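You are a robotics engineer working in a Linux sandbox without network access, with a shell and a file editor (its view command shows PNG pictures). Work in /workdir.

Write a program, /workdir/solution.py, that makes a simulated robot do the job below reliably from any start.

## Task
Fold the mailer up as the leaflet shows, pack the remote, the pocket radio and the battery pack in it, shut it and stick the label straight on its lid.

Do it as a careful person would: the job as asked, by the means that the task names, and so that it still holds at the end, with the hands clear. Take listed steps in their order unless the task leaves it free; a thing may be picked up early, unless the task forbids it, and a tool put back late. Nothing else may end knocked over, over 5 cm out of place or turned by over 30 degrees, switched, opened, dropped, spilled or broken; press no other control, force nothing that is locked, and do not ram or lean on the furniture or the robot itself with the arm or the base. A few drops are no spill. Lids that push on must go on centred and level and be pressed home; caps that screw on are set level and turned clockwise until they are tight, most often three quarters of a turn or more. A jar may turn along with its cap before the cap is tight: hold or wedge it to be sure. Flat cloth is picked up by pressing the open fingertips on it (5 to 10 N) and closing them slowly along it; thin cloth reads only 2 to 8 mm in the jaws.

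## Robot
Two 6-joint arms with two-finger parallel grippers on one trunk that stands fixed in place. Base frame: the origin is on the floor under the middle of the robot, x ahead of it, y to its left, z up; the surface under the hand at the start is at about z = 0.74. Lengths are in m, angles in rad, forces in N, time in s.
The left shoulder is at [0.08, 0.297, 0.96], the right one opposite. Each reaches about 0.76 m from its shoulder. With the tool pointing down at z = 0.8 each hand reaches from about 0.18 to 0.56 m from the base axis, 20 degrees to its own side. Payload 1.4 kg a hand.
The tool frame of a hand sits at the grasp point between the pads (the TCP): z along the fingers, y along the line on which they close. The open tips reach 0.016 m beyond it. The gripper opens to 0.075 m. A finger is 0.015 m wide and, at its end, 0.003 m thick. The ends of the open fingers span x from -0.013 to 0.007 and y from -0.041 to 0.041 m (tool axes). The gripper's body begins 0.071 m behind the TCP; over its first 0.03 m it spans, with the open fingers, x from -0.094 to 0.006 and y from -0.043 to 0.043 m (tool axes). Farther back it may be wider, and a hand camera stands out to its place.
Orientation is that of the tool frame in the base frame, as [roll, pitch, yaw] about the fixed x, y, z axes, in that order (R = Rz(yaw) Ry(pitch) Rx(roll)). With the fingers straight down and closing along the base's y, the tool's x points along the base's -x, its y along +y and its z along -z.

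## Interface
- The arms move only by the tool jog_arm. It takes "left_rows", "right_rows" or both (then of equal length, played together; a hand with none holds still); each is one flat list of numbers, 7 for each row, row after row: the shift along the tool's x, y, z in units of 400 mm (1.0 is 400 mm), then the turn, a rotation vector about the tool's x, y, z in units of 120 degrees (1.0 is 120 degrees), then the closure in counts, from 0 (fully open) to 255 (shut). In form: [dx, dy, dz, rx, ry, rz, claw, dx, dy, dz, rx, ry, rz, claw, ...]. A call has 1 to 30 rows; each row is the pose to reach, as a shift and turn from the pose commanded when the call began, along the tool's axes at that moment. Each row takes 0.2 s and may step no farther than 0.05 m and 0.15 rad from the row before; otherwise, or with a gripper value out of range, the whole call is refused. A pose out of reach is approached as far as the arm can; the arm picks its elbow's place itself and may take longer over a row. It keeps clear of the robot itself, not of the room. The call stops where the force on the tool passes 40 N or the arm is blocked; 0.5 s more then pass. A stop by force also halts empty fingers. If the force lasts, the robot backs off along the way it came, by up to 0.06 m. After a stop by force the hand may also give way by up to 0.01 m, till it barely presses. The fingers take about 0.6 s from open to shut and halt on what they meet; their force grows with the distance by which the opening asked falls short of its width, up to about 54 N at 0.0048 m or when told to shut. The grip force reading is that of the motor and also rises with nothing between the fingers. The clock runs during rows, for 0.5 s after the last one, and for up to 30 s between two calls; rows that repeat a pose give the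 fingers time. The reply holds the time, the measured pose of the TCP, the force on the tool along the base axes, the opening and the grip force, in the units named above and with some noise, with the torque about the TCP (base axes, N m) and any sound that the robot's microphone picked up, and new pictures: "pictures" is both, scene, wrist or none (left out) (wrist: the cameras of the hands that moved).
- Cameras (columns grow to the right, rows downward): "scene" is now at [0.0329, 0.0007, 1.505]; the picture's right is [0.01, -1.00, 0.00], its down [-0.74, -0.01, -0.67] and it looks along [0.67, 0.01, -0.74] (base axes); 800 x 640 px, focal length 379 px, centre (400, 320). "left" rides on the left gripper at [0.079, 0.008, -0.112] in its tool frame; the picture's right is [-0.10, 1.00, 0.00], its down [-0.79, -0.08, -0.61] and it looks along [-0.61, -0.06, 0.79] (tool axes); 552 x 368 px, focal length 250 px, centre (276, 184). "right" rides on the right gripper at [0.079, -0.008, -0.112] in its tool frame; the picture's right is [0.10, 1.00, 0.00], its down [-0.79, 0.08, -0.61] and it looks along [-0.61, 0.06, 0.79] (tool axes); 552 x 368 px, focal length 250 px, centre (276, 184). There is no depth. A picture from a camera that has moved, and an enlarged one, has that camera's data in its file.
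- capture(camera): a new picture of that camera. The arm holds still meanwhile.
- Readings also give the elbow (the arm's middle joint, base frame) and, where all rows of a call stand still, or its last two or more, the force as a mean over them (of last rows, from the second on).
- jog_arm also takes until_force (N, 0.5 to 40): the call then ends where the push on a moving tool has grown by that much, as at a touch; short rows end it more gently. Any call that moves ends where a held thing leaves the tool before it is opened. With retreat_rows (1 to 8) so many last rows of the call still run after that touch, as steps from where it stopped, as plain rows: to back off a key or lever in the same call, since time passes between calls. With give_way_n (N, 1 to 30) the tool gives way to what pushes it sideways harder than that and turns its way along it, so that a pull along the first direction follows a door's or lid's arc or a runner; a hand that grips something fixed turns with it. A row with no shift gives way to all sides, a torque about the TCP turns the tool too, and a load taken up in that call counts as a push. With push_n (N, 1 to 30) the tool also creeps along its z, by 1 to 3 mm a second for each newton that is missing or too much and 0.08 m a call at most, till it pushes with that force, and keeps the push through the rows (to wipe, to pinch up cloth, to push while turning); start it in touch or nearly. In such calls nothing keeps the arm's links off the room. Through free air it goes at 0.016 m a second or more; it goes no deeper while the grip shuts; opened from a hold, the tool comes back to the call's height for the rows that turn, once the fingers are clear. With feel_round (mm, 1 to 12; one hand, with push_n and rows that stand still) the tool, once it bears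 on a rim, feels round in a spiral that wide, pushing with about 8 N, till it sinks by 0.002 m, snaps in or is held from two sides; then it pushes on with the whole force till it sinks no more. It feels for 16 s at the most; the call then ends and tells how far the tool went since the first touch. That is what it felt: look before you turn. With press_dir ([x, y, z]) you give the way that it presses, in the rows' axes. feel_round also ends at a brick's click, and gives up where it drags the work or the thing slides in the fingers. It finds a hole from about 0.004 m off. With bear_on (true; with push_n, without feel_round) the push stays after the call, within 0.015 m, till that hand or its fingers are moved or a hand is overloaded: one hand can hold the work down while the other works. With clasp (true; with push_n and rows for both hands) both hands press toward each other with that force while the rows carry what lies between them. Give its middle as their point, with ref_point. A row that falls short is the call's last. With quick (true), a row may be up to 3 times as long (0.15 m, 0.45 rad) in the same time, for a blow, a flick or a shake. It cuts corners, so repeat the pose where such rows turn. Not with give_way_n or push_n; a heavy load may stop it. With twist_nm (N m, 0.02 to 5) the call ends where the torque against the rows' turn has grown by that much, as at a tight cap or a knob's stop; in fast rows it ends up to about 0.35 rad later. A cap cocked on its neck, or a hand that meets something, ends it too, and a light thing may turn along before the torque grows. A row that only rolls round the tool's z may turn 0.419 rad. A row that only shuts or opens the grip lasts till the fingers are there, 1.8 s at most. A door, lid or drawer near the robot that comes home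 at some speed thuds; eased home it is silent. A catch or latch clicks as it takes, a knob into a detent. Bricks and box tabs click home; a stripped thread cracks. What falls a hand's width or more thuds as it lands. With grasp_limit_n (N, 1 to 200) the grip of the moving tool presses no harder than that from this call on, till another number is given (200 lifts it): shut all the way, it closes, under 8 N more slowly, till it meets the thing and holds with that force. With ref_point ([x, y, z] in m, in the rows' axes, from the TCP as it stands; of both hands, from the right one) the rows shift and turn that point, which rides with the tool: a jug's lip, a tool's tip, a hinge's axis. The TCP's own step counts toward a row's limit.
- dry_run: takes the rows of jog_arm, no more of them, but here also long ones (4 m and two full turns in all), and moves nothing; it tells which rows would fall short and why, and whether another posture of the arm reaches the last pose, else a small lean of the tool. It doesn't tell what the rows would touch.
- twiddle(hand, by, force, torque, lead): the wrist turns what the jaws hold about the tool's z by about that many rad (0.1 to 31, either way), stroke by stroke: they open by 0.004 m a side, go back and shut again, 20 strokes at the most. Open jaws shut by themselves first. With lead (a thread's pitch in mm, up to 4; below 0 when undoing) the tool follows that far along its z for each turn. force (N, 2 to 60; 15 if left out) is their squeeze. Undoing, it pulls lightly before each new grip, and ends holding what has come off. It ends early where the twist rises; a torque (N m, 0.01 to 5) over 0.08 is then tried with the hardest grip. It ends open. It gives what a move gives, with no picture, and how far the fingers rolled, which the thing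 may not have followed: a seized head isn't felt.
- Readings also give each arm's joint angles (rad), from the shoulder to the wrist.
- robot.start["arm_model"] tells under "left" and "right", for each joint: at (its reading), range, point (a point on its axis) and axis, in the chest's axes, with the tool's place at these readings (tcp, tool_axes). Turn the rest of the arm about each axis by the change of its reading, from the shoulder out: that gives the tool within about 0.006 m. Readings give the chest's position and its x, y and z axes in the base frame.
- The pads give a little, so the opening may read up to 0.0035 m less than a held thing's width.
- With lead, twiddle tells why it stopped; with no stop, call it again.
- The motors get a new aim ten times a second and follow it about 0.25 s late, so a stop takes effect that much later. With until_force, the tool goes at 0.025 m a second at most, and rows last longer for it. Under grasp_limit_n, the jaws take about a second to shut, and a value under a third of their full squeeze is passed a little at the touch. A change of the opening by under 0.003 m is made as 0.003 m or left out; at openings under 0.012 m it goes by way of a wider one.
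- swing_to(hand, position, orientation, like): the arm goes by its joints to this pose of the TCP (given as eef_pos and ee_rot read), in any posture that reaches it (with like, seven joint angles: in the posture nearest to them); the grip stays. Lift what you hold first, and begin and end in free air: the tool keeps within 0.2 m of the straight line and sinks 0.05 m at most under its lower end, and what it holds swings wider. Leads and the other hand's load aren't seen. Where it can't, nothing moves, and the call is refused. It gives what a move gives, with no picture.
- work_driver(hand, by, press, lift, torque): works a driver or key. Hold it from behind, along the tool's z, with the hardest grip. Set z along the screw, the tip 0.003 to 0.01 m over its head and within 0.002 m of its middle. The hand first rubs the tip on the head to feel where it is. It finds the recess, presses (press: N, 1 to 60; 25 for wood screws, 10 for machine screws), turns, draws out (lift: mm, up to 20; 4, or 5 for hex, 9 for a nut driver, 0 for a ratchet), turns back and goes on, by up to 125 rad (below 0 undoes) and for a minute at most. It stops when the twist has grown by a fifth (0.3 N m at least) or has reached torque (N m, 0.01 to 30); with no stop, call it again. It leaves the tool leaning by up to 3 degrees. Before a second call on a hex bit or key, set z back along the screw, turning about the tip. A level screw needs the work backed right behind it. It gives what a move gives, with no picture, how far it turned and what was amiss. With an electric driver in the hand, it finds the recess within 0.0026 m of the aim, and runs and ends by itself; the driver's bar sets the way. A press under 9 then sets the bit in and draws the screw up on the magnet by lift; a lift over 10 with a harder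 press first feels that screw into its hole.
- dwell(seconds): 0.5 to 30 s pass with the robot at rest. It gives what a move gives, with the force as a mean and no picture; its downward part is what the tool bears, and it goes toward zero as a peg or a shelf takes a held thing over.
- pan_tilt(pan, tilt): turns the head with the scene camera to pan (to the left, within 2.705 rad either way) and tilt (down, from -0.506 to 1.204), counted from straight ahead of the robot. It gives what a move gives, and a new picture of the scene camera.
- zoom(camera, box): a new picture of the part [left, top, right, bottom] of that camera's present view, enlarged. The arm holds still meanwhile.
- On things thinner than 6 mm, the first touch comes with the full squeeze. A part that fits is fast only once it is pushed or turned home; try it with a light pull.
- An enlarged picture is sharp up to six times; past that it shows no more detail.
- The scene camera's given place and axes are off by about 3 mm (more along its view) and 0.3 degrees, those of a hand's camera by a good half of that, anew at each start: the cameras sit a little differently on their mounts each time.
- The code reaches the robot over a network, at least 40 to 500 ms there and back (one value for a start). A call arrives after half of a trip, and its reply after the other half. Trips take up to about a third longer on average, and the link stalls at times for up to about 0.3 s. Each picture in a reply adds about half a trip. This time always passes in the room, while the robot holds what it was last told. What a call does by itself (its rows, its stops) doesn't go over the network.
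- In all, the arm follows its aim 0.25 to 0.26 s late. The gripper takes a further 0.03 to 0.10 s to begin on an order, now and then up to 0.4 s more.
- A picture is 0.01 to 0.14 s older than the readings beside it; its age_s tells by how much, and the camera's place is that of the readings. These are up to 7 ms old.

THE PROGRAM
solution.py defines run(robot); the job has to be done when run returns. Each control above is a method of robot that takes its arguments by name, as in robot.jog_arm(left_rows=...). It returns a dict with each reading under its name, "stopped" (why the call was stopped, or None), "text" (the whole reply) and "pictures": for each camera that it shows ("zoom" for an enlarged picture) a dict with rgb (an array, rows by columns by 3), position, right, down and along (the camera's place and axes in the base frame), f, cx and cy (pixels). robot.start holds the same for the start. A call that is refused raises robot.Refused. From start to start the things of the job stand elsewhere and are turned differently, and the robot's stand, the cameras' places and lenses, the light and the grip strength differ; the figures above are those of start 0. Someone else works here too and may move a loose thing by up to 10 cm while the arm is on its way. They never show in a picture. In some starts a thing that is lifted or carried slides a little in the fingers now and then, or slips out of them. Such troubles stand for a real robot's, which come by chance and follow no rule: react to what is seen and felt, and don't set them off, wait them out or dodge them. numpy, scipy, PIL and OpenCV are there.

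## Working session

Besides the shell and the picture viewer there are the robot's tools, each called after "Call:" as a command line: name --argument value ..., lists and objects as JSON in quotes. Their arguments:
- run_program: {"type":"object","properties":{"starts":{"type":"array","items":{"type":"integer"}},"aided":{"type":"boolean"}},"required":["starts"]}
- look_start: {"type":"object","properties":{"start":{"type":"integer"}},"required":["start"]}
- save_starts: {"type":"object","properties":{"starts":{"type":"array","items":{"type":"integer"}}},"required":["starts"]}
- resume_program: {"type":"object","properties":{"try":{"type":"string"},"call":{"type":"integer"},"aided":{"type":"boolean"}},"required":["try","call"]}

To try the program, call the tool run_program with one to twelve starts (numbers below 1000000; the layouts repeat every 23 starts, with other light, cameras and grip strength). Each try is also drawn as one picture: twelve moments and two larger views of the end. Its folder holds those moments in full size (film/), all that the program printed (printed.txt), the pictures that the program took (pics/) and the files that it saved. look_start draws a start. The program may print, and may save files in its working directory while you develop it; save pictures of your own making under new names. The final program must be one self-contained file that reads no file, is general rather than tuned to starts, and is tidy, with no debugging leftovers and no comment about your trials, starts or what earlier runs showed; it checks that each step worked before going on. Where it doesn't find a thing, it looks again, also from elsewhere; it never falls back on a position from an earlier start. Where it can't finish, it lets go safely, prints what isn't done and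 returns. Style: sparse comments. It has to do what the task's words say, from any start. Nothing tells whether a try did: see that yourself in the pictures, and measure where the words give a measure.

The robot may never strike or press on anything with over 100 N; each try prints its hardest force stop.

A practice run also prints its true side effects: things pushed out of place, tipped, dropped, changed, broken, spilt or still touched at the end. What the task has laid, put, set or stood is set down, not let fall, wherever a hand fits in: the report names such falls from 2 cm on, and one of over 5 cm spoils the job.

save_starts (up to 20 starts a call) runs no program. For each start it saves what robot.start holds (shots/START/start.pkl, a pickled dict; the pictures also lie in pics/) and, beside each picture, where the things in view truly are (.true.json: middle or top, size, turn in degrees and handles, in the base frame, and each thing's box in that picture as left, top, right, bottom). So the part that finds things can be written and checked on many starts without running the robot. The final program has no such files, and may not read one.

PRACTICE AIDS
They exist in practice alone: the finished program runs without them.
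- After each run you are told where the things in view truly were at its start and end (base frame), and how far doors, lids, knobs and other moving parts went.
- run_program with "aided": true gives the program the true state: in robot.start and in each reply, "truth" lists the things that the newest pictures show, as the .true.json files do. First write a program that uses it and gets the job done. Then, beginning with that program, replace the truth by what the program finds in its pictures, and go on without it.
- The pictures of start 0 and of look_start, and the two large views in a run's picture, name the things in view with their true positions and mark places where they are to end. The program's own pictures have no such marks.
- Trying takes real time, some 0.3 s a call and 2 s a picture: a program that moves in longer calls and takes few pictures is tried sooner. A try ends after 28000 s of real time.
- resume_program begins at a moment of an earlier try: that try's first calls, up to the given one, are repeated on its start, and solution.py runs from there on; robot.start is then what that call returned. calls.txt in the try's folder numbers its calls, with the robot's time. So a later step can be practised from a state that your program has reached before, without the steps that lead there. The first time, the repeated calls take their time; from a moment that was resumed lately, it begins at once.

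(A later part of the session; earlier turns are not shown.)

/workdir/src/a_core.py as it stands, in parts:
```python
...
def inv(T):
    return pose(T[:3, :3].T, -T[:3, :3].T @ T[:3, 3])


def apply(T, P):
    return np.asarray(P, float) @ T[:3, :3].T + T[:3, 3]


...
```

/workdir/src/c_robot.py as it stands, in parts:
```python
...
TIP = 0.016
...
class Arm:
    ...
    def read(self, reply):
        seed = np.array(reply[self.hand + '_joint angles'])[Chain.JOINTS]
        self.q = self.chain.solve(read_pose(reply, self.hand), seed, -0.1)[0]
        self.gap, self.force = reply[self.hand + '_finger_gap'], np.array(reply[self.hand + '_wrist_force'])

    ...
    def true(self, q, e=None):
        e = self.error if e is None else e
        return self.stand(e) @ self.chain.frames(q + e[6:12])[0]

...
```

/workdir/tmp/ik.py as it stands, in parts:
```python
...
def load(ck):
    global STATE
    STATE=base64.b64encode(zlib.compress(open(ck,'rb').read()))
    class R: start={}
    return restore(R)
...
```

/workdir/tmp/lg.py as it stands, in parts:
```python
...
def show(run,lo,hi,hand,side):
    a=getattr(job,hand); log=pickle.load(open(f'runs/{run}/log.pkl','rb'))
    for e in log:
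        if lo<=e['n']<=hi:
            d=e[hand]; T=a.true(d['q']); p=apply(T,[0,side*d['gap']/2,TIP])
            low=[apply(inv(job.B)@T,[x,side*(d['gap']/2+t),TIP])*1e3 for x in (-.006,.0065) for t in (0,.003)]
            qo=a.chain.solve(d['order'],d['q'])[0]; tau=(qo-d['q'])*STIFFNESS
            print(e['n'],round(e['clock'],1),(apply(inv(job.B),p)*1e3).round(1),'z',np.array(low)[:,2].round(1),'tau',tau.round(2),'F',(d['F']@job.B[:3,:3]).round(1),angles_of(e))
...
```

```bash
cd /workdir && cat src/d_see.py src/e_survey.py src/f_plan.py src/x_dev.py
```

```text
# ---------------------------------------------------------------- seeing
def tints(view):
    """Brownness, log brightness, and a brownness that blurs evenly across edges."""
    if not hasattr(view, 'tints'):
        im = cv2.GaussianBlur(view.rgb.astype(np.float32), (0, 0), 0.8)
        total = im.sum(2) + 20
        warm = im[..., 0] - im[..., 2]
        view.tints = warm / total, np.log(total), warm / np.percentile(total[::4, ::4], 85)
    return view.tints


def robot_mask(view, arms, grow=5):
    """Where the arms and hands lie in a picture."""
    mask = np.zeros((view.h, view.w), np.uint8)
    ball = np.array([unit(p) for p in np.array(np.meshgrid(*[[-1, 0, 1]] * 3)).reshape(3, -1).T if p.any()])
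    for arm in arms:
        T = arm.now
        joints = apply(arm.stand(arm.error), arm.chain.frames(arm.q + arm.error[6:])[1])
        hulls = [apply(T, h) for h in hand_hulls(arm.gap)]
        if np.linalg.norm(view.T[:3, 3] - apply(T, arm.camera[:3, 3])) < 0.03:
            hulls = hulls[:5]
        else:
            hulls += [np.vstack([joints[i] + r * ball, joints[j] + r * ball])
                      for i, j, r in ((1, 2, 0.055), (2, 3, 0.06), (3, 4, 0.055), (4, 5, 0.055))]
        for hull in hulls:
            hull = hull[apply(inv(view.T), hull)[:, 2] > 0.015]
            if len(hull) > 2:
                cv2.fillConvexPoly(mask, cv2.convexHull(np.clip(view.project(hull), -9000, 9000).astype(np.int32)), 1)
    return cv2.dilate(mask, np.ones((2 * grow + 1,) * 2, np.uint8)).astype(np.float32)


def flat_outline():
    P, N = (np.vstack([r[i][r[2]] for r in RIMS.values()]) for i in (0, 1))
    keep = ~np.any([inside(p[3], (P + 0.006 * N)[:, :2]) for p in PANELS.values()], 0) & (abs(P[:, 0]) < 0.238)
    P, N = list(P[keep]), list(N[keep])
    for sx in (-1, 1):
        for y in (-0.053, -0.010, 0.0, 0.010, 0.053):
            P, N = P + [vec(sx * 0.2386, y, 0)], N + [vec(sx, 0, 0)]
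    return np.array(P), np.array(N)


FLAT = flat_outline()


def edge_search(view, image, uv, n, reach, mask):
    """Strongest fall of `image` along each normal: its offset and its strength."""
    s = np.arange(-reach, reach + 0.1, 0.5)
    U = uv[:, None] + n[:, None] * s[:, None]
    g = view.sample(image, U - n[:, None]) - view.sample(image, U + n[:, None])
    g *= (view.sample(mask, U) < 0.01) & (U > 3).all(-1) & (U < [view.w - 4, view.h - 4]).all(-1)
    g *= (view.sample(mask, uv[:, None]) < 0.01) & (uv > 3).all(1)[:, None] & (uv < [view.w - 4, view.h - 4]).all(1)[:, None]
    best = g.max(1)
    w = np.maximum(g - 0.5 * best[:, None], 0) * (abs(s - s[g.argmax(1)][:, None]) < 2.1) + 1e-9
    return (w * s).sum(1) / w.sum(1), best


def image_normals(view, P, along, out, T=None):
    uv = view.project(P, T)
    t = view.project(P + 0.001 * along, T) - uv
    n = np.c_[t[:, 1], -t[:, 0]] / (np.linalg.norm(t, axis=1)[:, None] + 1e-9)
    return uv, n * np.where(((view.project(P + 0.001 * out, T) - uv) * n).sum(1) < 0, -1, 1)[:, None]


def camera_from_blank(view, B, mask, reaches, doubt):
    """The camera's pose that fits the flat blank's outline; also its covariance and the share that fits."""
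    P, N = apply(B, FLAT[0] + [0, 0, CARD]), FLAT[1] @ B[:3, :3].T
    T = view.T
    for reach in reaches:
        E = P - np.outer(((T[:3, 3] - P) * N).sum(1) > 0, UP * CARD / 4)
        uv, n = image_normals(view, E, np.cross(UP, N), N, T)
        offset, strength = edge_search(view, tints(view)[2], uv, n, reach, mask)
        ok = (strength > 0.03) & (apply(inv(T), E)[:, 2] > 0.03)
        if ok.sum() < 30:
            return T, np.eye(6), 0.0
        E, goal, n = E[ok], (uv + n * offset[:, None])[ok], n[ok]

        def misfit(x):
            moved = T @ pose(rot(x[:3]), x[3:6])
            D = inv(view.T) @ moved
            return np.r_[((view.project(E, moved) - goal) * n).sum(1) + x[6],
                         rotvec(D[:3, :3]) / doubt[0], D[:3, 3] / doubt[1], x[6] / 0.15]
        fit = least_squares(misfit, np.zeros(7), loss='cauchy', f_scale=max(0.7, reach / 6), max_nfev=15)
        T = T @ pose(rot(fit.x[:3]), fit.x[3:6])
    return T, np.linalg.inv(fit.jac.T @ fit.jac)[:6, :6], np.mean(abs(fit.fun[:-7]) < 1.2)


def top_view(view, image, z, step):
    """Resample a picture on a level plane; rows run along the base's x, columns along its y."""
    x, y = np.meshgrid(np.arange(0.0, 0.95, step), np.arange(-0.75, 0.85, step), indexing='ij')
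    uv = view.project(np.stack([x, y, np.full_like(x, z)], -1)).astype(np.float32)
    return cv2.remap(image, uv[..., 0], uv[..., 1], cv2.INTER_LINEAR), lambda r, c: vec(r * step, c * step - 0.75)


def flat_pose(x, y, yaw):
    return pose(rot([0, 0, yaw]), (x, y, TABLE))


def yaw_of(T):
    return np.arctan2(T[1, 0], T[0, 0])


def find_blank(view, mask):
    """Rough pose of the flat blank, by matching its shape with the brown in the picture."""
    step, half = 0.004, 90
    brown = tints(view)[0]
    score, place = top_view(view, (np.clip((brown - 0.10) / 0.04, -1, 1) * (1 - mask)).astype(np.float32), TABLE, step)
    score = cv2.copyMakeBorder(score, half, half, half, half, cv2.BORDER_CONSTANT, value=0)
    best = (-1, None)
    for yaw in rad(np.arange(0, 360, 3)):
        shape = np.zeros((2 * half + 1,) * 2, np.uint8)
        for panel in PANELS.values():
            cv2.fillPoly(shape, [np.round((panel[3] @ rot([0, 0, yaw])[:2, :2].T)[:, ::-1] / step + half).astype(np.int32)], 1)
        template = 2.0 * shape - cv2.dilate(shape, np.ones((9, 9), np.uint8))
        _, value, _, (c, r) = cv2.minMaxLoc(cv2.matchTemplate(score, template.astype(np.float32), cv2.TM_CCORR))
        best = max(best, (value / abs(template).sum(), flat_pose(*place(r, c), yaw)), key=lambda b: b[0])
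    return best[1] if best[0] > 0.4 else None


def find_fingertips(arm, views):
    """Where the open fingertips show in a hand camera, from pictures with different backgrounds."""
    bright = np.percentile([v.rgb.astype(np.float32).sum(2) for v in views], 75, axis=0).astype(np.float32)
    found = []
    for s in (-1, 1):
        point = vec(0.006, s * (arm.gap / 2 + 0.001), 0.0145)
        grid = np.stack(np.meshgrid(np.arange(-12, 12, 0.2), np.arange(-9, 12, 0.2)), -1) + views[0].project(point, arm.mount)
        patch = views[0].sample(bright, grid)
        dark = patch < (np.percentile(patch[-15:], 10) + np.median(patch[:10])) / 2
        _, labels = cv2.connectedComponents(dark.astype(np.uint8))
        finger = labels == np.bincount(labels[-1][dark[-1]], minlength=1).argmax()
        top = np.argmax(finger.sum(1) >= 8)
        if 0 < top < 90:
            found.append((point, vec(grid[top:top + 5][finger[top:top + 5], 0].mean(), grid[top, 0, 1])))
    return [(point, (uv - views[0].c) / views[0].f) for point, uv in found]


# ---------------------------------------------------------------- getting ready
def rest_pose(arm):
    return tool_at(vec(0.2, arm.side * (0.47 if arm.side > 0 else 0.42), 0.98), -UP, vec(-1, -0.8 * arm.side, 0))


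def corners(B, angles):
    F = panel_frames(B, angles)
    return np.vstack([apply(F[n], np.c_[p[3], np.zeros(len(p[3]))]) for n, p in PANELS.items()])


def azimuth_from(arm, point):
    d = point - arm.chain.point[0]
    return np.degrees(np.arctan2(d[1], d[0]))


class Job:
    def __init__(self, robot):
        self.bot = Robot(robot)
        self.left, self.right = self.bot.arms
        self.B, self.angles, self.things = None, {}, {}

    def at(self, x, y, z):
        """A point given in mm in the mailer's frame."""
        return apply(self.B, vec(x, y, z) / 1000)

    def tool(self, tip, azimuth, tilt, roll=0.0):
        """Tool pose in the mailer's frame; at roll 0 the camera trails under the hand, at 90 it is on its left."""
        T = tool_at(vec(*tip) / 1000, heading(azimuth, tilt), heading(azimuth, tilt - 90))
        return self.B @ T @ pose(rot([0, 0, rad(roll)]))

    def tip_of(self, arm):
        return apply(inv(self.B), arm.tip) * 1000

    def park(self, *arms):
        self.bot.travel({a: rest_pose(a) for a in arms or self.bot.arms})

    def survey(self):
        """Find the blank, and level the head camera on it."""
        bot = self.bot
        self.park()
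        for target in (vec(0.44, 0, TABLE), vec(0.44, 0.25, TABLE), vec(0.44, -0.25, TABLE)):
            view = bot.turn_head(target)
            B = find_blank(view, robot_mask(view, bot.arms))
            if B is None:
                continue
            view = bot.overview(corners(B, {}))
            mask = robot_mask(view, bot.arms, 15)
            T, _, share = camera_from_blank(view, B, mask, (40, 25, 15, 8, 4, 3), (0.1, 0.1))
            if share > 0.6:
                seen = view.T @ inv(T) @ B
                self.B = flat_pose(*view.on_plane(view.project(seen[:3, 3]), TABLE)[:2], yaw_of(seen))
                bot.head_fix = self.B @ inv(seen)
                print('blank', self.B[:3, 3], np.degrees(yaw_of(self.B)), 'fix', seen[:3, 3] - self.B[:3, 3], np.degrees(rotvec(bot.head_fix[:3, :3])), share)
                return
        raise Trouble('the flat mailer was not found')

    def sight(self, arm, view, reaches, doubt):
        T, cov, share = camera_from_blank(view, self.B, robot_mask(view, self.bot.arms, 8), reaches, doubt)
        if share > 0.75:
            cov = cov + np.diag([0.002 ** 2] * 3 + [0.0005 ** 2] * 3)
            return arm.q, T, np.linalg.cholesky(np.linalg.inv(cov)).T

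    def learn_arm(self, arm):
        """Look at the blank from several postures and fit the arm's errors."""
        bot, views = self.bot, []
        middle = apply(self.B, [0, 0.05, 0]) * 0.5 + vec(0.4, 0, TABLE) * 0.5
        for dx, dy, z, tilt, swing, roll in ((-0.04, 0.10, 0.95, 0, 0, 0), (0.02, 0.02, 0.90, 15, 15, 50), (0.03, -0.06, 0.87, 30, 0, 85),
                                             (-0.08, -0.04, 0.85, 10, -25, 30), (-0.09, 0.08, 0.86, 10, -30, -40),
                                             (0.0, 0.05, 0.85, 25, 10, -85), (0.06, 0.11, 0.88, 20, -20, -45), (-0.02, 0.0, 0.92, 12, 20, 0)):
            tip = vec(middle[0] + dx, middle[1] + arm.side * dy, z)
            azimuth = azimuth_from(arm, tip)
            reach = np.linalg.norm((tip - arm.chain.point[0])[:2])
            out = heading(azimuth, 90)
            along = rot(out * rad(swing * arm.side)) @ heading(azimuth, max(tilt, 250 * (reach - 0.44)))
            T = tool_at(tip, along, -out) @ pose(rot([0, 0, rad(roll * arm.side)]))
            T = arm.true(arm.joints_for(T, arm.chain.at, 0.08)[0])
            view = bot.hand_view(arm, bot.travel({arm: (T, OPEN)}, pictures='wrist'))
            views.append(view)
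            sight = self.sight(arm, view, (36, 28, 20, 12, 8, 5, 3) if len(arm.sights) < 2 else (12, 8, 5, 3), (0.2, 0.03))
            if sight:
                arm.sights.append(sight)
                arm.calibrate()
        arm.fingertips = find_fingertips(arm, views)
        misfit = arm.calibrate()
        print(arm.hand, len(arm.sights), len(arm.fingertips), 'rms', misfit.std(), 'base', arm.error[:6] * 1e3, np.degrees(arm.error[6:]), 'cam', (inv(arm.mount) @ arm.camera)[:3, 3] * 1e3)
        if len(arm.sights) < 4:
            raise Trouble(f'the {arm.hand} hand camera did not see the mailer')

    def get_ready(self):
        self.survey()
        for arm in self.bot.arms:
            self.learn_arm(arm)
            self.park(arm)


# ---------------------------------------------------------------- finding room for the hands
def other(job, arm):
    return job.right if arm is job.left else job.left


def blocks(job, angles=None):
    return FIXED + list(job.things.values()) + panel_blocks(job.B, {**job.angles, **(angles or {})})


def choose(job, arm, stroke, ranges, states=None, gap=0.0, avoid=None, name=''):
    """The arguments of `stroke`, out of all in `ranges`, whose poses are in reach and have most room.

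    The first value of each range is the one liked best. `states` gives the panels' angles at each pose."""
    index = np.array(list(np.ndindex(*map(len, ranges))))
    options = [[r[i] for r, i in zip(ranges, row)] for row in index]
    q, miss = arm.joints_for(np.array([stroke(*o) for o in options]), arm.chain.at)
    slack = arm.slack(q).min(1)
    ok = np.flatnonzero((miss.max(1) < 0.001) & (slack > 0.03))
    if not len(ok):
        raise Trouble(f'the {arm.hand} arm cannot reach {name}')
    balls = arm.balls(q[ok], gap)
    room = np.min([(gap_to_blocks(balls[:, k], blocks(job, state)) - ROOM).min(1)
                   for k, state in enumerate(states or [None] * q.shape[1])], 0)
    if avoid is not None:
        room = np.minimum(room, [gap_to_balls(b, avoid).min() - 0.012 for b in balls])
    score = np.minimum(room, 0) * 3 + np.minimum(room, 0.012) + 0.02 * np.minimum(slack[ok], 0.3) - 0.0007 * index[ok].sum(1)
    best = score.argmax()
    print('  choose', name, arm.hand, options[ok[best]], 'room %.0f slack %.2f' % (room[best] * 1e3, slack[ok[best]]))
    return options[ok[best]], balls[best]


def go(job, arm, T, claw=None, **options):
    """Take a hand to a pose by a way that is clear of everything."""
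    goal, miss = arm.joints_for(T, arm.chain.at)
    job.bot.note_miss(arm, miss, -1)
    claw = arm.claw if claw is None else claw
    near, beside = blocks(job), other(job, arm)
    beside = beside.balls(beside.q, beside.gap)
    gaps = [0.075 * (1 - c / SHUT) for c in (arm.claw, claw)]

    def clearance(Q, gap):
        balls = arm.balls(Q, gap)
        return np.minimum(gap_to_blocks(balls, near), gap_to_balls(balls, beside))
    ends = np.array([arm.aim_q, goal])
    at_ends = [clearance(q, g) for q, g in zip(ends, gaps)]
    tips = arm.true(ends)[:, :3, 3]

    def judge(vias):
        route = np.concatenate([np.broadcast_to(ends[0], (len(vias), 1, 6)), vias, np.broadcast_to(goal, (len(vias), 1, 6))], 1)
        Q = np.concatenate([np.linspace(route[:, k], route[:, k + 1], n, axis=1)[:, 1:] for k, n in enumerate((6, 15, 6))], 1)
        P = arm.true(Q)[..., :3, 3]
        lack = 0
        for part, gap in ((slice(0, 5), gaps[0]), (slice(5, 12), gaps[0]), (slice(5, None), gaps[1])):
            wanted = np.minimum(0.022, np.minimum(*[c - 0.002 + 0.15 * np.linalg.norm(P[:, part] - p, axis=2)[..., None] for c, p in zip(at_ends, tips)]))
            lack = np.maximum(lack, (wanted - clearance(Q[:, part], gap)).max((1, 2)))
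        return lack, abs(np.diff(route, axis=1)).max(2).sum(1)
    raised = [arm.joints_for(np.array([shifted(arm.true(q), h * UP) for q in ends]), ends, 0.1)[0] for h in (0.03, 0.06, 0.1, 0.16)]
    vias = np.array([np.linspace(*ends, 6)[[1, 4]]] + raised + [[a[0], b[1]] for a in raised for b in raised])
    dice = np.random.default_rng(0)
    for spread in (0.3, 0.2, 0.3, 0.12, 0.2, 0.08, 0.05, 0):
        lack, length = judge(vias)
        order = np.argsort(lack + 0.002 * length)
        if lack[order[0]] < 0.002 or not spread:
            break
        best = vias[order[:4]]
        vias = np.concatenate([best, np.repeat(best, 20, 0) + dice.normal(0, spread, (80, 2, 6)) * [0.6, 0.6, 0.8, 1, 1, 1]])
        vias = np.clip(vias, arm.chain.range[:, 0] + 0.05, arm.chain.range[:, 1] - 0.05)
    if lack[order[0]] > 0.003:
        print('  go', arm.hand, 'lack %.0f' % (lack[order[0]] * 1e3), 'ends', [round(c.min() * 1e3) for c in at_ends])
    if lack[order[0]] > 0.02:
        raise Trouble(f'the {arm.hand} hand found no clear way')
    a, b = vias[order[0]]
    return job.bot.glide({arm: [(a, arm.claw), ((a + b) / 2, claw), (b, claw), (goal, claw)]}, **options)


def go_both(job, goals):
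    """Take the hands to their (pose, claw), the one first whose goal is free."""
    def room(arm):
        T, claw = goals[arm]
        beside = other(job, arm)
        return gap_to_balls(arm.balls(arm.joints_for(T, arm.chain.at)[0], 0.075 * (1 - claw / SHUT)), beside.balls(beside.q, beside.gap)).min()
    order = sorted(goals, key=room, reverse=True)
    if room(order[0]) < 0.01:
        go(job, other(job, order[0]), rest_pose(other(job, order[0])))
    for arm in order:
        go(job, arm, *goals[arm])


import pickle as _pickle
from PIL import Image as _Image
def save(name, obj):
    _pickle.dump(obj, open(name + '.pkl', 'wb'))
def savepic(name, pic):
    _Image.fromarray(pic['rgb'] if isinstance(pic, dict) else pic).save(name + '.png')
np.set_printoptions(precision=4, suppress=True, linewidth=160)
import base64 as _b64, zlib as _zlib
def checkpoint(job, name):
    bot = job.bot
    def plain(o):
        return {k: v for k, v in o.__dict__.items() if k not in ('robot', 'bot', 'left', 'right', 'arms', 'chain', 'reply', 'head', 'arm', 'view')}
    save('ck_' + name, dict(job=plain(job), bot=plain(bot), arms=[plain(a) for a in bot.arms], chains=[a.chain.__dict__ for a in bot.arms],
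                            head={k: v for k, v in bot.head.__dict__.items() if k not in ('rgb', 'tints')}, calls=bot.calls))
    print('CHECKPOINT', name, 'call', bot.calls, 'clock', bot.reply.get('clock'))
def restore(robot):
    d = _pickle.loads(_zlib.decompress(_b64.b64decode(STATE)))
    def make(cls, dd):
        o = cls.__new__(cls); o.__dict__.update(dd); return o
    job = make(Job, d['job']); bot = job.bot = make(Robot, d['bot']); bot.robot = robot
    bot.arms = tuple(make(Arm, a) for a in d['arms']); bot.left, bot.right = job.left, job.right = bot.arms
    for a, c in zip(bot.arms, d['chains']): a.chain = make(Chain, c)
    bot.head = make(View, d['head']); bot.reply = robot.start
    return job
def truth(reply):
    return {t['name'].replace('mailer ', ''): t for t in reply.get('truth', [])}
def tell(job, reply=None):
    T = truth(reply or job.bot.reply)
    m = T.get('mailer')
    print('   TRUE', m and (m['centre'], m['yaw'], m['tilt']), {n: t['now'] for n, t in T.items() if t.get('now')})
_shots = []
def snap(job, name, size=0.2):
    v = job.bot.overview(apply(job.B, [[x, y, z] for x in (-size, size) for y in (-0.12, 0.15) for z in (0, 0.15)]), 0.0)
    print('SNAP', len(_shots), name); tell(job)
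    im = v.rgb.copy(); cv2.putText(im, f'{len(_shots)} {name}', (8, 28), 0, 0.9, (255, 255, 0), 2)
    _shots.append(cv2.resize(im, (500, 400), interpolation=cv2.INTER_AREA))
    S = _shots + [0 * _shots[0]] * (-len(_shots) % 3)
    savepic('sheet', np.vstack([np.hstack(S[i:i + 3]) for i in range(0, len(S), 3)]))
    save(f'snap{len(_shots) - 1}', dict(view={k: x for k, x in v.__dict__.items() if k != 'tints'}, truth=job.bot.reply.get('truth'), B=job.B,
         arms=[dict(q=a.q, gap=a.gap) for a in job.bot.arms]))
    return v
def st(job, tag=''):
    r = job.bot.reply
    print(tag, *[f"{a.hand[0]} tip {job.tip_of(a).round(1)} aim {(apply(inv(job.B) @ a.aim, [0, 0, TIP]) * 1e3).round(1)} F {a.force} gap {a.gap}" for a in job.bot.arms], r['stopped'] or '',
          [l for l in r['text'].split('\n') if 'sound' in l or 'heard' in l or 'click' in l] or '')
def wsnap(job, arm, name, box=None):
    if box: v = job.bot.call('zoom', camera=arm.hand, box=box)['pictures']['zoom']['rgb']
    else: v = job.bot.hand_view(arm).rgb
    print('SNAP', len(_shots), name); tell(job)
    im = np.zeros((400, 500, 3), np.uint8); im[:333] = cv2.resize(v, (500, 333), interpolation=cv2.INTER_AREA)
    cv2.putText(im, f'{len(_shots)} {name}', (8, 370), 0, 0.9, (255, 255, 0), 2)
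    _shots.append(im)
    S = _shots + [0 * _shots[0]] * (-len(_shots) % 3)
    savepic('sheet', np.vstack([np.hstack(S[i:i + 3]) for i in range(0, len(S), 3)]))
def s1(job, a, tag=''):
    r = job.bot.reply; T = truth(r); m = T.get('mailer')
    print(tag, a.hand[0], job.tip_of(a).round(1), 'aim', (apply(inv(job.B) @ a.aim, [0, 0, TIP]) * 1e3).round(1), 'F', a.force, m and (m['centre'], m['yaw'], m['tilt']), {n: t['now'] for n, t in T.items() if t.get('now')})
def true_B(reply):
    T = truth(reply); m = T.get('mailer')
    if not m: return None
    yaw = rad(m['yaw'])
    return flat_pose(m['centre'][0], m['centre'][1], yaw)
def follow(job):
    """move job.B by what the truth has moved since the first call"""
    now = true_B(job.bot.reply)
    if now is None: return
    if not hasattr(job, 'B_link'): job.B_link = job.B @ inv(now)
    job.B = job.B_link @ now
def finger_pose(job, T, gap, toward):
    """shift T so that the pad on the `toward` (box frame) side has its tip where the shut tip was"""
    s = np.sign(T[:3, 1] @ (job.B[:3, :3] @ vec(*toward)))
    return shifted(T, -s * gap / 2 * T[:3, 1])
_log = []
_call = Robot.call
def _logged(self, name, **args):
    r = _call(self, name, **args)
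    if 'left_eef_pos' in r:
        _log.append(dict(n=self.calls, name=name, clock=r.get('clock'), truth=r.get('truth'), stopped=r['stopped'], text=r['text'][-200:],
                         **{a.hand: dict(q=a.q, order=a.order, aim_q=a.aim_q, lead=a.lead, F=a.force, M=r.get(a.hand + '_ft_torque'), gap=a.gap, grip=r[a.hand + '_gripper_force']) for a in self.arms}))
        save('log', _log)
    return r
Robot.call = _logged
def angles_of(reply):
    short = lambda n: ''.join(w[0] for w in n.split()[:-1]) + '_' + n.split()[-1] if ' ' in n else n
    return {short(n): t['now'] for n, t in truth(reply).items() if abs(t.get('now', 0)) > 0.15}
def say(job, a, tag, point=(0, 0, TIP)):
    r = job.bot.reply; m = truth(r).get('mailer'); at = lambda T: (apply(inv(job.B) @ T, point) * 1e3).round(1)
    print(job.bot.calls, tag, a.hand[0], at(a.now), 'aim', at(a.aim), 'F', (a.force @ job.B[:3, :3]).round(1), m and (*m['centre'][:2], m['yaw'], m['tilt']), angles_of(r), r['stopped'] or '')
def look(job, name, p=(0, 50, 60), s=0.2):
    c = vec(*p) / 1000
    v = job.bot.overview(apply(job.B, [c + s * vec(a, b, 0) for a in (-1, 1) for b in (-1, 1)]), 0.0)
    im = v.rgb.copy(); cv2.putText(im, f'{len(_shots)} {name}', (8, 28), 0, 0.9, (255, 255, 0), 2)
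    save(f'snap{len(_shots)}', dict(view={k: x for k, x in v.__dict__.items() if k != 'tints'}, truth=job.bot.reply.get('truth'), B=job.B,
         arms=[dict(q=a.q, gap=a.gap) for a in job.bot.arms]))
    _shots.append(cv2.resize(im, (450, 360), interpolation=cv2.INTER_AREA))
    S = _shots + [0 * _shots[0]] * (-len(_shots) % 3)
    savepic('sheet', np.vstack([np.hstack(S[i:i + 3]) for i in range(0, len(S), 3)]))
    print(job.bot.calls, 'LOOK', len(_shots) - 1, name, angles_of(job.bot.reply))
def closeup(job, arm, name, point, half=46):
    uv = View(dict(rgb=np.zeros((368, 552, 3)), f=250, cx=276, cy=184, right=[1, 0, 0], down=[0, 1, 0], along=[0, 0, 1], position=[0, 0, 0])).project(vec(*point), arm.camera)
    box = [int(uv[0] - half), int(uv[1] - half * 2 / 3), int(uv[0] + half), int(uv[1] + half * 2 / 3)]
    v = job.bot.call('zoom', camera=arm.hand, box=box)['pictures']['zoom']['rgb']
    im = np.zeros((360, 450, 3), np.uint8); im[:300] = np.clip(cv2.resize(v, (450, 300), interpolation=cv2.INTER_AREA) * 1.5, 0, 255)
    cv2.putText(im, f'{len(_shots)} {name}', (8, 340), 0, 0.8, (255, 255, 0), 2); _shots.append(im)
    S = _shots + [0 * _shots[0]] * (-len(_shots) % 3)
    savepic('sheet', np.vstack([np.hstack(S[i:i + 3]) for i in range(0, len(S), 3)]))
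```

```bash
cd /workdir && cat tmp/lib1.py tmp/e21b.py; cat tmp/ik.py tmp/fake.py
```

```text
def setup(robot):
    global job,bot,L,R,W
    job=restore(robot)
    bot,L,R=job.bot,job.left,job.right
    W=lambda *f: job.B[:3,:3]@vec(*f)
    if not getattr(job,'things',None):
        job.things={n:(pose(rot([0,0,rad(a)]),c),vec(*s)/2) for n,c,s,a in (('feeder',(0.622,-0.303,0.777),(0.12,0.118,0.075),-107),
           ('remote',(0.586,0.256,0.748),(0.135,0.04,0.016),99),('radio',(0.322,0.414,0.749),(0.092,0.054,0.018),83),('battery',(0.488,0.218,0.748),(0.048,0.046,0.016),-44))}
    sync()
NAMES={'front wall':'front','back wall':'back','lid':'lid','tuck flap':'flap'}
for _s,_S in (('left','L'),('right','R')):
    for _a,_b in (('front ear','fear'),('back ear','bear'),('lid wing','wing'),('outer wall','outer'),('wall top','top'),('inner wall','inner')): NAMES[_s+' '+_a]=_b+_S
def sync(**fake):
    follow(job)
    job.angles.update(fake)
    for n,t in truth(bot.reply).items():
        if n in NAMES and 'now' in t: job.angles[NAMES[n]]=t['now']
def angles_of(reply):
    return {NAMES[n]:t['now'] for n,t in truth(reply).items() if n in NAMES and abs(t.get('now',0))>0.5}
def hold(arm,xs,ys,azs,avoid,states=None,f=17,claw=SHUT,tilts=(35,20,45,10),rolls=(0,180,-30,30,-60,60,-90,90),name='hold',first=None):
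    st=states or [None]
    o,_=choose(job,arm,lambda x,y,a,t,r:[job.tool((x,y,5),a,t,r)]*len(st),(xs,ys,azs,tilts,rolls),st,0.075*(1-claw/255),avoid,name)
    H=arm.held=job.tool((o[0],o[1],5),*o[2:])
    go_both(job,{arm:(shifted(H,0.025*UP),claw),**({other(job,arm):first} if first else {})})
    bot.move({arm:[shifted(H,0.007*UP),arm.pressing(H,W(0,0,-2)),arm.pressing(H,W(0,0,-f))]},speed=0.1); say(job,arm,name)
def let_go(arm,lift=0.025):
    bot.move({arm:[arm.held,shifted(arm.held,lift*UP)]})
def park(*arms):
    for a in arms: go(job,a,rest_pose(a))
def pinch_lift(arm,edge,az,length,roll,squeeze=16,press=22,steps=(8,16,24)):
    d=heading(az,90); edge=vec(*edge,0); b=edge+75*d+3*UP
    def g(a,tilt,gap=75):
        return job.tool(a+gap/2*(d*np.cos(rad(tilt))+UP*np.sin(rad(tilt))),az,tilt,roll)
    s=np.sign(g(edge,0)[:3,1]@W(*(-d))); pt=lambda:(0,s*arm.gap/2,TIP)
    P=lambda p: job.at(*p)
    go(job,arm,g(edge-7*d+30*UP,8),OPEN); bot.move({arm:g(edge-7*d+9*UP,8)}); bot.settle({arm:g(edge-7*d+9*UP,8)},0.002,1)
    bot.move({arm:[arm.pressing(g(edge-7*d,8),W(0,0,-2),P(edge)),arm.pressing(g(edge+3*d,8),W(0,0,-2)+W(*d),P(edge))]},speed=0.04); say(job,arm,'touch',pt())
    edge=edge+3*d; b=b+3*d
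    bot.move({arm:[arm.pressing(g(edge,2.3),W(0,0,-3)),arm.pressing(g(edge,2.3),W(0,0,-press))]},speed=0.08); say(job,arm,'press',pt())
    bot.grip({arm:SHUT},grasp_limit_n=squeeze); say(job,arm,f'squeeze {arm.gap} {bot.reply[arm.hand+"_gripper_force"]}',pt())
    for th in steps:
        a=edge+length*(d-d*np.cos(rad(th))+UP*np.sin(rad(th))); v=b-a
        T=g(a,np.degrees(np.arctan2(v[2],v@d)),np.linalg.norm(v))
        bot.move({arm:arm.pressing(T,W(0,0,-press),P(b))},speed=0.03); say(job,arm,f'th {th} {arm.gap}',pt())
        if 0<arm.gap<0.05: break
    bot.move({arm:(T,SHUT)}); bot.grip({arm:OPEN},grasp_limit_n=200)
    bot.move({arm:[shifted(T,W(*(-0.012*d+0.015*UP))),g(edge+70*UP,0)]}); say(job,arm,'off'); sync()
def on(panel,x,y,z,**angles):
    return apply(panel_frames(np.eye(4),{**job.angles,**angles})[panel],vec(x,y,z)/1000)*1000
def normal(panel,**angles):
    return panel_frames(job.B,{**job.angles,**angles})[panel][:3,2]
def mirror(s,az,roll=None):
    return (az if s<0 else 180-az) if roll is None else ((az,roll) if s<0 else (180-az,-roll))
def fold_ear(name,s):
    arm=L if s<0 else R; hand=other(job,arm); ear=name+('L' if s<0 else 'R'); t=-1 if name=='fear' else 1
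    def tip(e,a0,a1,tilt,roll):
        az,roll=mirror(s,-t*np.interp(e,(0,150),(a0,a1)),roll)
        return job.tool(on(ear,s*148,t*90,-4,**{ear:e}),az,tilt,roll)
    E=(-12,0,30,60,90,120,150)
    o,swept=choose(job,arm,lambda *o:[tip(e,*o) for e in E],((40,25,10,-5),(-20,-35,0,-50),(45,35,55,63),(-90,-45,0,-135,180)),[{ear:max(e,0)} for e in E],0,name=ear)
    hold(hand,(s*40,s*15,-s*10),(0,-t*20),[mirror(-s,a) for a in (0,20,40,-20)],swept,[{ear:e} for e in (0,90,150)],tilts=(20,35,10),first=(tip(-20,*o),SHUT))
    for e in (30,60,90,120,150):
        bot.move({arm:[arm.pressing(tip(k,*o),(3.5-k/100)*normal(ear,**{ear:k})) for k in (e-15,e)]},speed=0.12); say(job,arm,f'{ear} {e}')
    look(job,ear,(s*80,t*40,30),0.12)
    bot.move({arm:[tip(e,*o) for e in (135,120,100,80,60,45)]}); say(job,arm,'back'); sync(**{ear:85})
    let_go(hand)
def run(robot):
    setup(robot)
    def spot(x,a,r,out=0): return (x,64+r*np.cos(rad(a))+out*np.sin(rad(a)),r*np.sin(rad(a))-out*np.cos(rad(a)))
    job.angles.update(back=36,wingL=18)
    def tip(a,turn,x):
        t=np.interp(a,(40,90,140),(0,1,2)); f=lambda *v: np.interp(t,range(3),v)
        return job.tool(spot(f(-120,x,x),a,f(140,115,95),3),f(22,-20,-20)+turn,f(58,48,35),-90)
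    A=(34,60,90,115,142)
    (turn,x),swept=choose(job,L,lambda *o:[tip(a,*o) for a in A],((0,8,-8,16),(-20,-40,0)),[{'back':a+f} for a,f in zip(A,(15,12,0,0,0))],0,name='push lid')
    hold(R,(205,195),(10,-10),(180,165,195,150),swept,[{'back':a} for a in A],claw=OPEN,rolls=(0,180))
    go(job,L,shifted(tip(34,turn,x),W(-.05,0,0)),SHUT)
    bot.move({L:[tip(a,turn,x) for a in (34,48,60,75,90,105,120,135)]}); say(job,L,'135')
    bot.move({L:L.pressing(tip(143,turn,x),4*normal('back',back=140))},speed=0.05,rest=5); say(job,L,f'pressed')
    bot.move({L:[tip(a,turn,x) for a in (128,115,100,90,75,60)]}); say(job,L,f'back'); sync(back=78)
    let_go(R)
    def f(a,tilt,x):
        T=job.tool(on('front',x,-64-np.interp(a,(10,50),(62,55)),-1,front=a),90,tilt,-90)
        return finger_pose(job,T,0.075,(0,-1,0))
    for top,ys in ((95,(-40,-30)),(143,(10,20,0))):
        a0=job.angles['front']-11; A=np.linspace(a0,top,6)
        o,swept=choose(job,R,lambda *o:[f(a,*o) for a in A],((20,15,10,25),(35,20,50)),[{'front':a+8*(a<30)} for a in A],0.075,name='front')
        hold(L,(-30,-50,-70),ys,(0,-20,20,-40),swept,[{'front':a} for a in A],first=(shifted(f(a0,*o),W(0,-0.012,0.003)),OPEN))
        bot.move({R:f(a0,*o)})
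        bot.move({L:L.pressing(L.held,W(0,-3,-17))})
        for a in A[1:]:
            bot.move({R:[R.pressing(f(k,*o),np.interp(k,(10,45,140),(0,8,5))*normal('front',front=k)) for k in (a-8,a)]},speed=0.1); say(job,R,f'front {a:.0f}')
        look(job,'front',(0,-30,30),0.15)
        bot.move({R:[f(a,*o) for a in np.linspace(top-10,top-80,5)]}); say(job,R,'back'); sync(front=top-60)
        let_go(L)
    checkpoint(job,'walls')
    fold_ear('fear',1)
    fold_ear('bear',1)
    checkpoint(job,'earsR')
    park(L,R); look(job,'end',(0,0,50)); 
import glob,pickle,zlib,base64
for f in sorted(glob.glob('src/[a-x]_*.py')): exec(open(f).read())
def load(ck):
    global STATE
    STATE=base64.b64encode(zlib.compress(open(ck,'rb').read()))
    class R: start={}
    return restore(R)
def chk(job,arm,T,tag=''):
    q,m=arm.joints_for(T,arm.chain.at); r=arm.chain.range
    print(tag,arm.hand,q.round(2),'miss %.3f'%m,'margin %.2f'%np.minimum(q-r[:,0],r[:,1]-q).min(),'cam',(apply(inv(job.B)@T,[.085,0,-.12])*1e3).round(0))
"""kinematic dry run of solution.py:  python3 tmp/fake.py"""
import sys,os,pickle,numpy as np
src=open('/workdir/solution.py').read()
os.makedirs('/tmp/fake',exist_ok=True); os.chdir('/tmp/fake')
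G={}; exec(src,G); globals().update({k:v for k,v in G.items() if not k.startswith('__')})
class Refused(Exception): pass
class Fake:
    Refused=Refused
    def __init__(s):
        s.start={}; j=restore(s); s.job=j
        s.order={a.hand:a.order.copy() for a in j.bot.arms}; s.q={a.hand:a.q.copy() for a in j.bot.arms}; s.claw={a.hand:a.claw for a in j.bot.arms}
        s.arms={a.hand:a for a in j.bot.arms}; s.t=0; s.n=j.bot.calls; s.log=[]; s.start=s.reply(0)
    def reply(s,dt,pics=()):
        s.t+=dt+0.3; r=dict(clock=s.t,stopped=None,text='',pictures={})
        for h in HANDS:
            T=s.arms[h].chain.frames(s.q[h])[0]
            r[h+'_eef_pos']=T[:3,3].tolist(); r[h+'_ee_rot']=Rotation.from_matrix(T[:3,:3]).as_euler('xyz').tolist()
            r[h+'_joint angles']=np.insert(s.q[h],2,0).tolist(); r[h+'_finger_gap']=round(0.075*(1-s.claw[h]/255),4); r[h+'_wrist_force']=[0,0,0]; r[h+'_gripper_force']=0
        for k in ('scene','zoom','left','right'):
            r['pictures'][k]=dict(rgb=np.zeros((640,800,3),np.uint8),f=379,cx=400,cy=320,position=[0.03,0,1.5],right=[0,-1,0],down=[-.74,0,-.67],along=[.67,0,-.74])
        return r
    def check(s):
        out=[]
        for h in HANDS:
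            a=s.arms[h]; T=a.true(s.q[h]); z=min(apply(T,x)[:,2].min() for x in hand_hulls(0.075*(1-s.claw[h]/255))[1:2]+hand_hulls(0.075*(1-s.claw[h]/255))[3:])
            r=a.chain.range; out+=[(z-TABLE)*1e3,np.minimum(s.q[h]-r[:,0],r[:,1]-s.q[h]).min()]
        A,B=(s.arms[h].balls(s.q[h],0.075*(1-s.claw[h]/255)) for h in HANDS); out+=[1e3*gap_to_balls(A,B).min(),1e3*min(gap_to_blocks(A,FIXED[1:]).min(),gap_to_blocks(B,FIXED[1:]).min())]
        s.log.append((s.n,dict(s.q),dict(s.claw)))
        return out
    def jog_arm(s,**k):
        s.n+=1; rows={h:np.reshape(k[h+'_rows'],(-1,7)) for h in HANDS if h+'_rows' in k}; n=len(next(iter(rows.values()))); assert n<=30
        O=dict(s.order); C=[]
        for i in range(n):
            for h,r in rows.items():
                T=O[h]@pose(rot(r[i,3:6]*rad(120)),r[i,:3]*0.4); d,a=apart(T,s.order[h])
                if d>0.05 or a>0.15: print('   FAKE refused step',h,i,d,a)
                s.order[h]=T; s.q[h],m=s.arms[h].chain.solve(T,s.q[h]); s.claw[h]=r[i,6]
                if m>0.002: print('   FAKE miss',h,i,m)
            C.append(s.check())
        c=np.min(C,0); bad=min(c[0],c[2])<-75 or min(c[1],c[3])<0.02 or c[4:].min()<2
        if bad or '-v' in sys.argv: print('   call',s.n,'rows',n,'zbody L %.0f R %.0f  jmargin L %.2f R %.2f'%(c[0],c[2],c[1],c[3]),'clear',c[4:].round(0),'<<<<<<' if bad else '')
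        return s.reply(0.2*n+0.5)
    def swing_to(s,hand,position,orientation,like):
        s.n+=1; s.order[hand]=pose(Rotation.from_euler('xyz',orientation).as_matrix(),position); q0=s.q[hand]; q1=np.array(like)[Chain.JOINTS]; C=[]
        for t in np.linspace(0,1,12): s.q[hand]=q0+(q1-q0)*t; C.append(s.check())
        print('   call',s.n,'swing',np.min(C,0).round(2)); return s.reply(2)
    def __getattr__(s,name):
        if name.startswith('_'): raise AttributeError
        def f(**k): s.n+=1; return s.reply(k.get('seconds',0))
        return f
f=Fake()
try: G['run'](f)
finally: print('sim time',f.t); pickle.dump(f.log,open('log.pkl','wb'))
```

```bash
cd /workdir && ls runs/023_start5 runs/023_start5/pics | head -60; sed -n 20,200p runs/023_start5/printed.txt | cut -c1-330
```

```text
runs/023_start5:
calls.txt
ck_earsR.pkl
ck_walls.pkl
film
film.png
log.pkl
pics
printed.txt
sheet.png
snap0.pkl
snap1.pkl
snap2.pkl
snap3.pkl
snap4.pkl
solution.py

runs/023_start5/pics:
120_zoom.json
120_zoom.png
135_zoom.json
135_zoom.png
148_zoom.json
148_zoom.png
162_zoom.json
162_zoom.png
168_zoom.json
168_zoom.png
97 front 58 r [ 35.3 -34.   72.1] aim [ 26.6 -16.4  83.5] F [ 1.6 -3.3 -0.4] (0.36, -0.053, -78.0, 0) {'front': 82.4, 'bearL': -0.8, 'topL': 1.1, 'back': 67.3, 'fearR': 1.1, 'innerL': 1.1, 'wingL': 17.8} 
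98 front 79 r [ 36.  -22.2  73.9] aim [27.6 -1.6 86.6] F [ 1.8 -4.3 -0.9] (0.362, -0.054, -77.0, 0) {'front': 91.1, 'bearL': -0.8, 'topL': 1.1, 'back': 66.6, 'fearR': 1.1, 'innerL': 1.1, 'wingL': 17.8} 
99 front 101 r [35.5 -8.  71.2] aim [29.1 10.2 79.4] F [ 0.8 -4.5  1.1] (0.362, -0.054, -77.0, 0) {'front': 104.4, 'bearL': -0.8, 'topL': 1.1, 'back': 66.6, 'fearR': 1.1, 'innerL': 1.1, 'lid': 0.9} 
100 front 122 r [34.9  8.2 63.9] aim [31.  17.9 63.9] F [ 3.4 -8.4  2.9] (0.362, -0.054, -77.0, 0) {'front': 121.6, 'bearL': -0.8, 'back': 66.6, 'topL': 1.1, 'fearR': 1.1, 'lid': 0.9, 'innerL': 1.1} 
101 front 143 r [33.9 18.1 55.1] aim [33. 21. 43.] F [ 3.4 -6.5  8.2] (0.362, -0.054, -77.0, 0) {'front': 134.0, 'bearL': -0.8, 'back': 66.6, 'topL': 1.1, 'lid': 0.9, 'bearR': -0.8} 
102 LOOK 1 front {'front': 134.0, 'bearL': -0.8, 'back': 66.6, 'topL': 1.1, 'lid': 0.8, 'bearR': -0.8}
103 back r [ 34.9 -56.6  58.2] aim [ 35.  -55.   59.1] F [-3.   4.1 -1.7] (0.362, -0.054, -77.0, 0) {'front': 69.4, 'bearL': -0.8, 'topL': 1.1, 'back': 66.6, 'innerL': 1.1, 'wingL': 17.8} 
CHECKPOINT walls call 104 clock 211.0
  choose fearR right [10, 0, 63, -90] room 8 slack 0.49
  choose hold left [40, 0, 0, 35, 0] room 17 slack 1.22
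108 hold l [34.1 -1.7  3.9] aim [-30.5 -27.7 -64.7] F [-0.9 -0.9 19.6] (0.375, -0.042, -81.0, 0) {'front': 69.2, 'back': 63.2, 'bearR': -0.8, 'lid': 0.6} 
109 fearR 30 r [141.1 -46.1  40.1] aim [141.2 -45.   40.2] F [-1.6 -3.7  3.3] (0.375, -0.042, -81.0, 0) {'fearR': 0.6, 'front': 69.2, 'back': 63.2, 'bearR': -0.8, 'lid': 0.6} 
110 fearR 60 r [122.9 -33.6  45.7] aim [123.3 -32.4  45.5] F [ 1.7  0.7 -0.9] (0.375, -0.042, -81.0, 0) {'fearR': 0.6, 'front': 69.2, 'back': 63.2, 'bearR': -0.8, 'lid': 0.6} 
111 fearR 90 r [ 99.6 -30.   44.7] aim [ 99.8 -29.4  45.9] F [-1.2 -4.   1.4] (0.375, -0.042, -81.0, 0) {'fearR': 0.6, 'front': 69.2, 'back': 63.2, 'bearR': -0.8, 'lid': 0.6} 
112 fearR 120 r [ 76.  -38.1  41. ] aim [ 76.6 -37.1  41.6] F [ 3.8  4.2 -3.8] (0.375, -0.042, -81.0, 0) {'fearR': 0.6, 'front': 69.2, 'back': 63.2, 'bearR': -0.8, 'lid': 0.6} 
113 fearR 150 r [ 59.2 -54.2  33.2] aim [ 59.3 -53.6  33.9] F [ 0.1 -0.9 -0.7] (0.375, -0.042, -81.0, 0) {'fearR': 0.6, 'front': 69.2, 'back': 63.2, 'bearR': -0.8, 'lid': 0.6} 
114 LOOK 2 fearR {'fearR': 0.6, 'front': 69.2, 'back': 63.2, 'bearR': -0.8, 'lid': 0.6}
115 back r [137.3 -45.4  36.3] aim [137.8 -45.   36.4] F [ 0.9  1.6 -1.1] (0.375, -0.042, -81.0, 0) {'fearR': 0.6, 'front': 69.2, 'back': 63.2, 'bearR': -0.8, 'lid': 0.6} 
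  choose bearR right [-5, 0, 35, 180] room -3 slack 0.49
  choose hold left [15, -20, 0, 35, 0] room 13 slack 1.18
120 hold l [  9.1 -22.8   3.7] aim [-48.7 -50.7 -56.1] F [-3.5 -2.1 21. ] (0.375, -0.043, -81.0, 0) {'front': 69.2, 'bearR': -0.8, 'back': 63.2, 'fearR': 0.6} 
121 bearR 30 r [134.4  52.7  47.3] aim [135.2  48.   36.3] F [-0.9 -2.8  1.4] (0.375, -0.043, -81.0, 0) {'bearR': -0.8, 'front': 69.2, 'back': 63.2, 'fearR': 0.6} 
122 bearR 60 r [118.1  33.1  46.3] aim [118.5  34.1  46.2] F [ 1.4  6.8 -3.5] (0.375, -0.043, -81.0, 0) {'bearR': -0.8, 'front': 69.2, 'back': 63.2, 'fearR': 0.6} 
123 bearR 90 r [96.5 30.  50. ] aim [96.9 30.9 50.4] F [0.8 1.2 0. ] (0.375, -0.043, -81.0, 0) {'front': 69.2, 'bearR': -0.8, 'back': 63.2, 'fearR': 0.6} 
124 bearR 120 r [75.1 39.7 48.4] aim [75.5 38.9 47.7] F [-0.1 -2.9  1.3] (0.375, -0.043, -81.0, 0) {'front': 69.2, 'bearR': -0.8, 'back': 63.2, 'fearR': 0.6, 'lid': 0.6} 
125 bearR 150 r [59.5 56.2 38.7] aim [60.  55.7 38.9] F [-0.  -2.7  1. ] (0.376, -0.043, -81.0, 0) {'front': 69.2, 'bearR': -0.8, 'back': 63.2, 'lid': 0.6, 'fearR': 0.6} 
126 LOOK 3 bearR {'front': 69.2, 'bearR': -0.8, 'back': 63.2, 'lid': 0.6, 'fearR': 0.6}
127 back r [138.1  49.4  38.1] aim [137.8  48.9  38.3] F [-2.9 -6.7  1.8] (0.376, -0.043, -81.0, 0) {'bearR': -0.8, 'front': 69.2, 'back': 63.2, 'fearR': 0.6} 
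CHECKPOINT earsR call 128 clock 256.9
131 LOOK 4 end {'fearR': 0.6, 'innerL': 1.0, 'front': 69.2, 'bearR': -0.8}
```

```bash
cd /workdir && cat > tmp/lg3.py <<'EOF'
import sys,pickle
exec(open('tmp/ik.py').read())
run=sys.argv[1]; log=pickle.load(open(run+'/log.pkl','rb')); job=load(sys.argv[2])
for e in log:
    if len(sys.argv)>3 and not int(sys.argv[3])<=e['n']<=int(sys.argv[4]): continue
    T={t['name'].replace('mailer ',''):t for t in e['truth'] or []}; m=T.get('mailer')
    tips=[(apply(inv(job.B)@a.true(e[a.hand]['q']),[0,0,TIP])*1e3).round(0) for a in job.bot.arms]
    print(e['n'],e['name'][:4],'%.0f'%e['clock'],*tips,m and (m['centre'][:2],m['yaw'],m['tilt']),{n[:14]:t['now'] for n,t in T.items() if abs(t.get('now',0))>2},e['stopped'] or '')
EOF
python3 tmp/lg3.py runs/023_start5 runs/023_start5/ck_walls.pkl 90 112; cat runs/023_start5/calls.txt | tail -45 | head -25 | cut -c1-150
```

```text
90 jog_ 190 [-82. -34.   1.] [ 41. -99.  20.] ([0.357, -0.052], -79.0, 0) {'front wall': 48.0, 'back wall': 68.0} 
91 jog_ 191 [-75. -31.  32.] [ 41. -99.  20.] ([0.357, -0.052], -79.0, 0) {'front wall': 48.0, 'back wall': 68.0, 'left lid wing': 17.8} 
92 jog_ 196 [-72.  16.  29.] [ 41. -99.  20.] ([0.357, -0.052], -79.0, 0) {'front wall': 48.0, 'back wall': 68.0, 'left lid wing': 17.8} 
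93 jog_ 198 [-72.  17.  29.] [ 30. -94.  46.] ([0.357, -0.052], -79.0, 0) {'front wall': 48.0, 'back wall': 68.0, 'left lid wing': 17.8} 
94 jog_ 200 [-77.  15.   4.] [ 30. -94.  46.] ([0.357, -0.052], -79.0, 0) {'front wall': 48.0, 'back wall': 68.0, 'left lid wing': 17.8} 
95 jog_ 200 [-77.  15.   5.] [ 30. -80.  44.] ([0.357, -0.052], -79.0, 0) {'front wall': 48.0, 'back wall': 68.0, 'left lid wing': 17.8} 
96 jog_ 201 [-77.  13.   4.] [ 30. -80.  44.] ([0.357, -0.052], -79.0, 0) {'front wall': 48.0, 'back wall': 68.0, 'left lid wing': 17.8} 
97 jog_ 203 [-77.  14.   4.] [ 31. -40.  72.] ([0.36, -0.053], -78.0, 0) {'front wall': 82.4, 'back wall': 67.3, 'left lid wing': 17.8} 
98 jog_ 204 [-70.  11.   4.] [ 32. -28.  74.] ([0.362, -0.054], -77.0, 0) {'front wall': 91.1, 'back wall': 66.6, 'left lid wing': 17.8} 
99 jog_ 205 [-69.  10.   4.] [ 32. -14.  71.] ([0.362, -0.054], -77.0, 0) {'front wall': 104.4, 'back wall': 66.6} 
100 jog_ 206 [-69.  10.   4.] [32.  3. 64.] ([0.362, -0.054], -77.0, 0) {'front wall': 121.6, 'back wall': 66.6} 
101 jog_ 207 [-69.  10.   4.] [31. 12. 55.] ([0.362, -0.054], -77.0, 0) {'front wall': 134.0, 'back wall': 66.6} 
103 jog_ 209 [-69.  10.   4.] [ 30. -62.  58.] ([0.362, -0.054], -77.0, 0) {'front wall': 69.4, 'back wall': 66.6, 'left lid wing': 17.8} 
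104 jog_ 211 [-70.  16.  34.] [ 30. -62.  58.] ([0.362, -0.054], -77.0, 0) {'front wall': 69.4, 'back wall': 66.6, 'left lid wing': 17.8} 
105 jog_ 217 [-70.  16.  34.] [168. 112. 234.] ([0.375, -0.042], -81.0, 0) {'front wall': 69.3, 'back wall': 63.2, 'left lid wing': 17.8} 
106 jog_ 221 [-70.  16.  34.] [143. -98.  19.] ([0.375, -0.042], -81.0, 0) {'front wall': 69.3, 'back wall': 63.2} 
107 jog_ 223 [40. -2. 29.] [142. -98.  19.] ([0.375, -0.042], -81.0, 0) {'front wall': 69.3, 'back wall': 63.2} 
108 jog_ 225 [34. -2.  4.] [142. -98.  19.] ([0.375, -0.042], -81.0, 0) {'front wall': 69.2, 'back wall': 63.2} 
109 jog_ 226 [34. -3.  4.] [141. -46.  40.] ([0.375, -0.042], -81.0, 0) {'front wall': 69.2, 'back wall': 63.2} 
110 jog_ 227 [34. -3.  4.] [123. -34.  46.] ([0.375, -0.042], -81.0, 0) {'front wall': 69.2, 'back wall': 63.2} 
111 jog_ 228 [34. -3.  4.] [100. -30.  45.] ([0.375, -0.042], -81.0, 0) {'front wall': 69.2, 'back wall': 63.2} 
112 jog_ 229 [34. -3.  4.] [ 76. -38.  41.] ([0.375, -0.042], -81.0, 0) {'front wall': 69.2, 'back wall': 63.2} 
87 186.3 s jog_arm
88 187.3 s jog_arm
89 187.5 s zoom
90 189.5 s jog_arm
91 191.0 s jog_arm
92 196.2 s jog_arm
93 197.7 s jog_arm
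94 199.6 s jog_arm
95 200.4 s jog_arm
96 201.3 s jog_arm
97 202.9 s jog_arm
98 204.0 s jog_arm
99 205.0 s jog_arm
100 206.2 s jog_arm
101 207.2 s jog_arm
102 207.4 s zoom
103 209.3 s jog_arm
104 211.0 s jog_arm
105 216.9 s jog_arm
106 221.2 s jog_arm
107 222.8 s jog_arm
108 224.8 s jog_arm
109 226.2 s jog_arm
110 227.3 s jog_arm
111 228.3 s jog_arm
```

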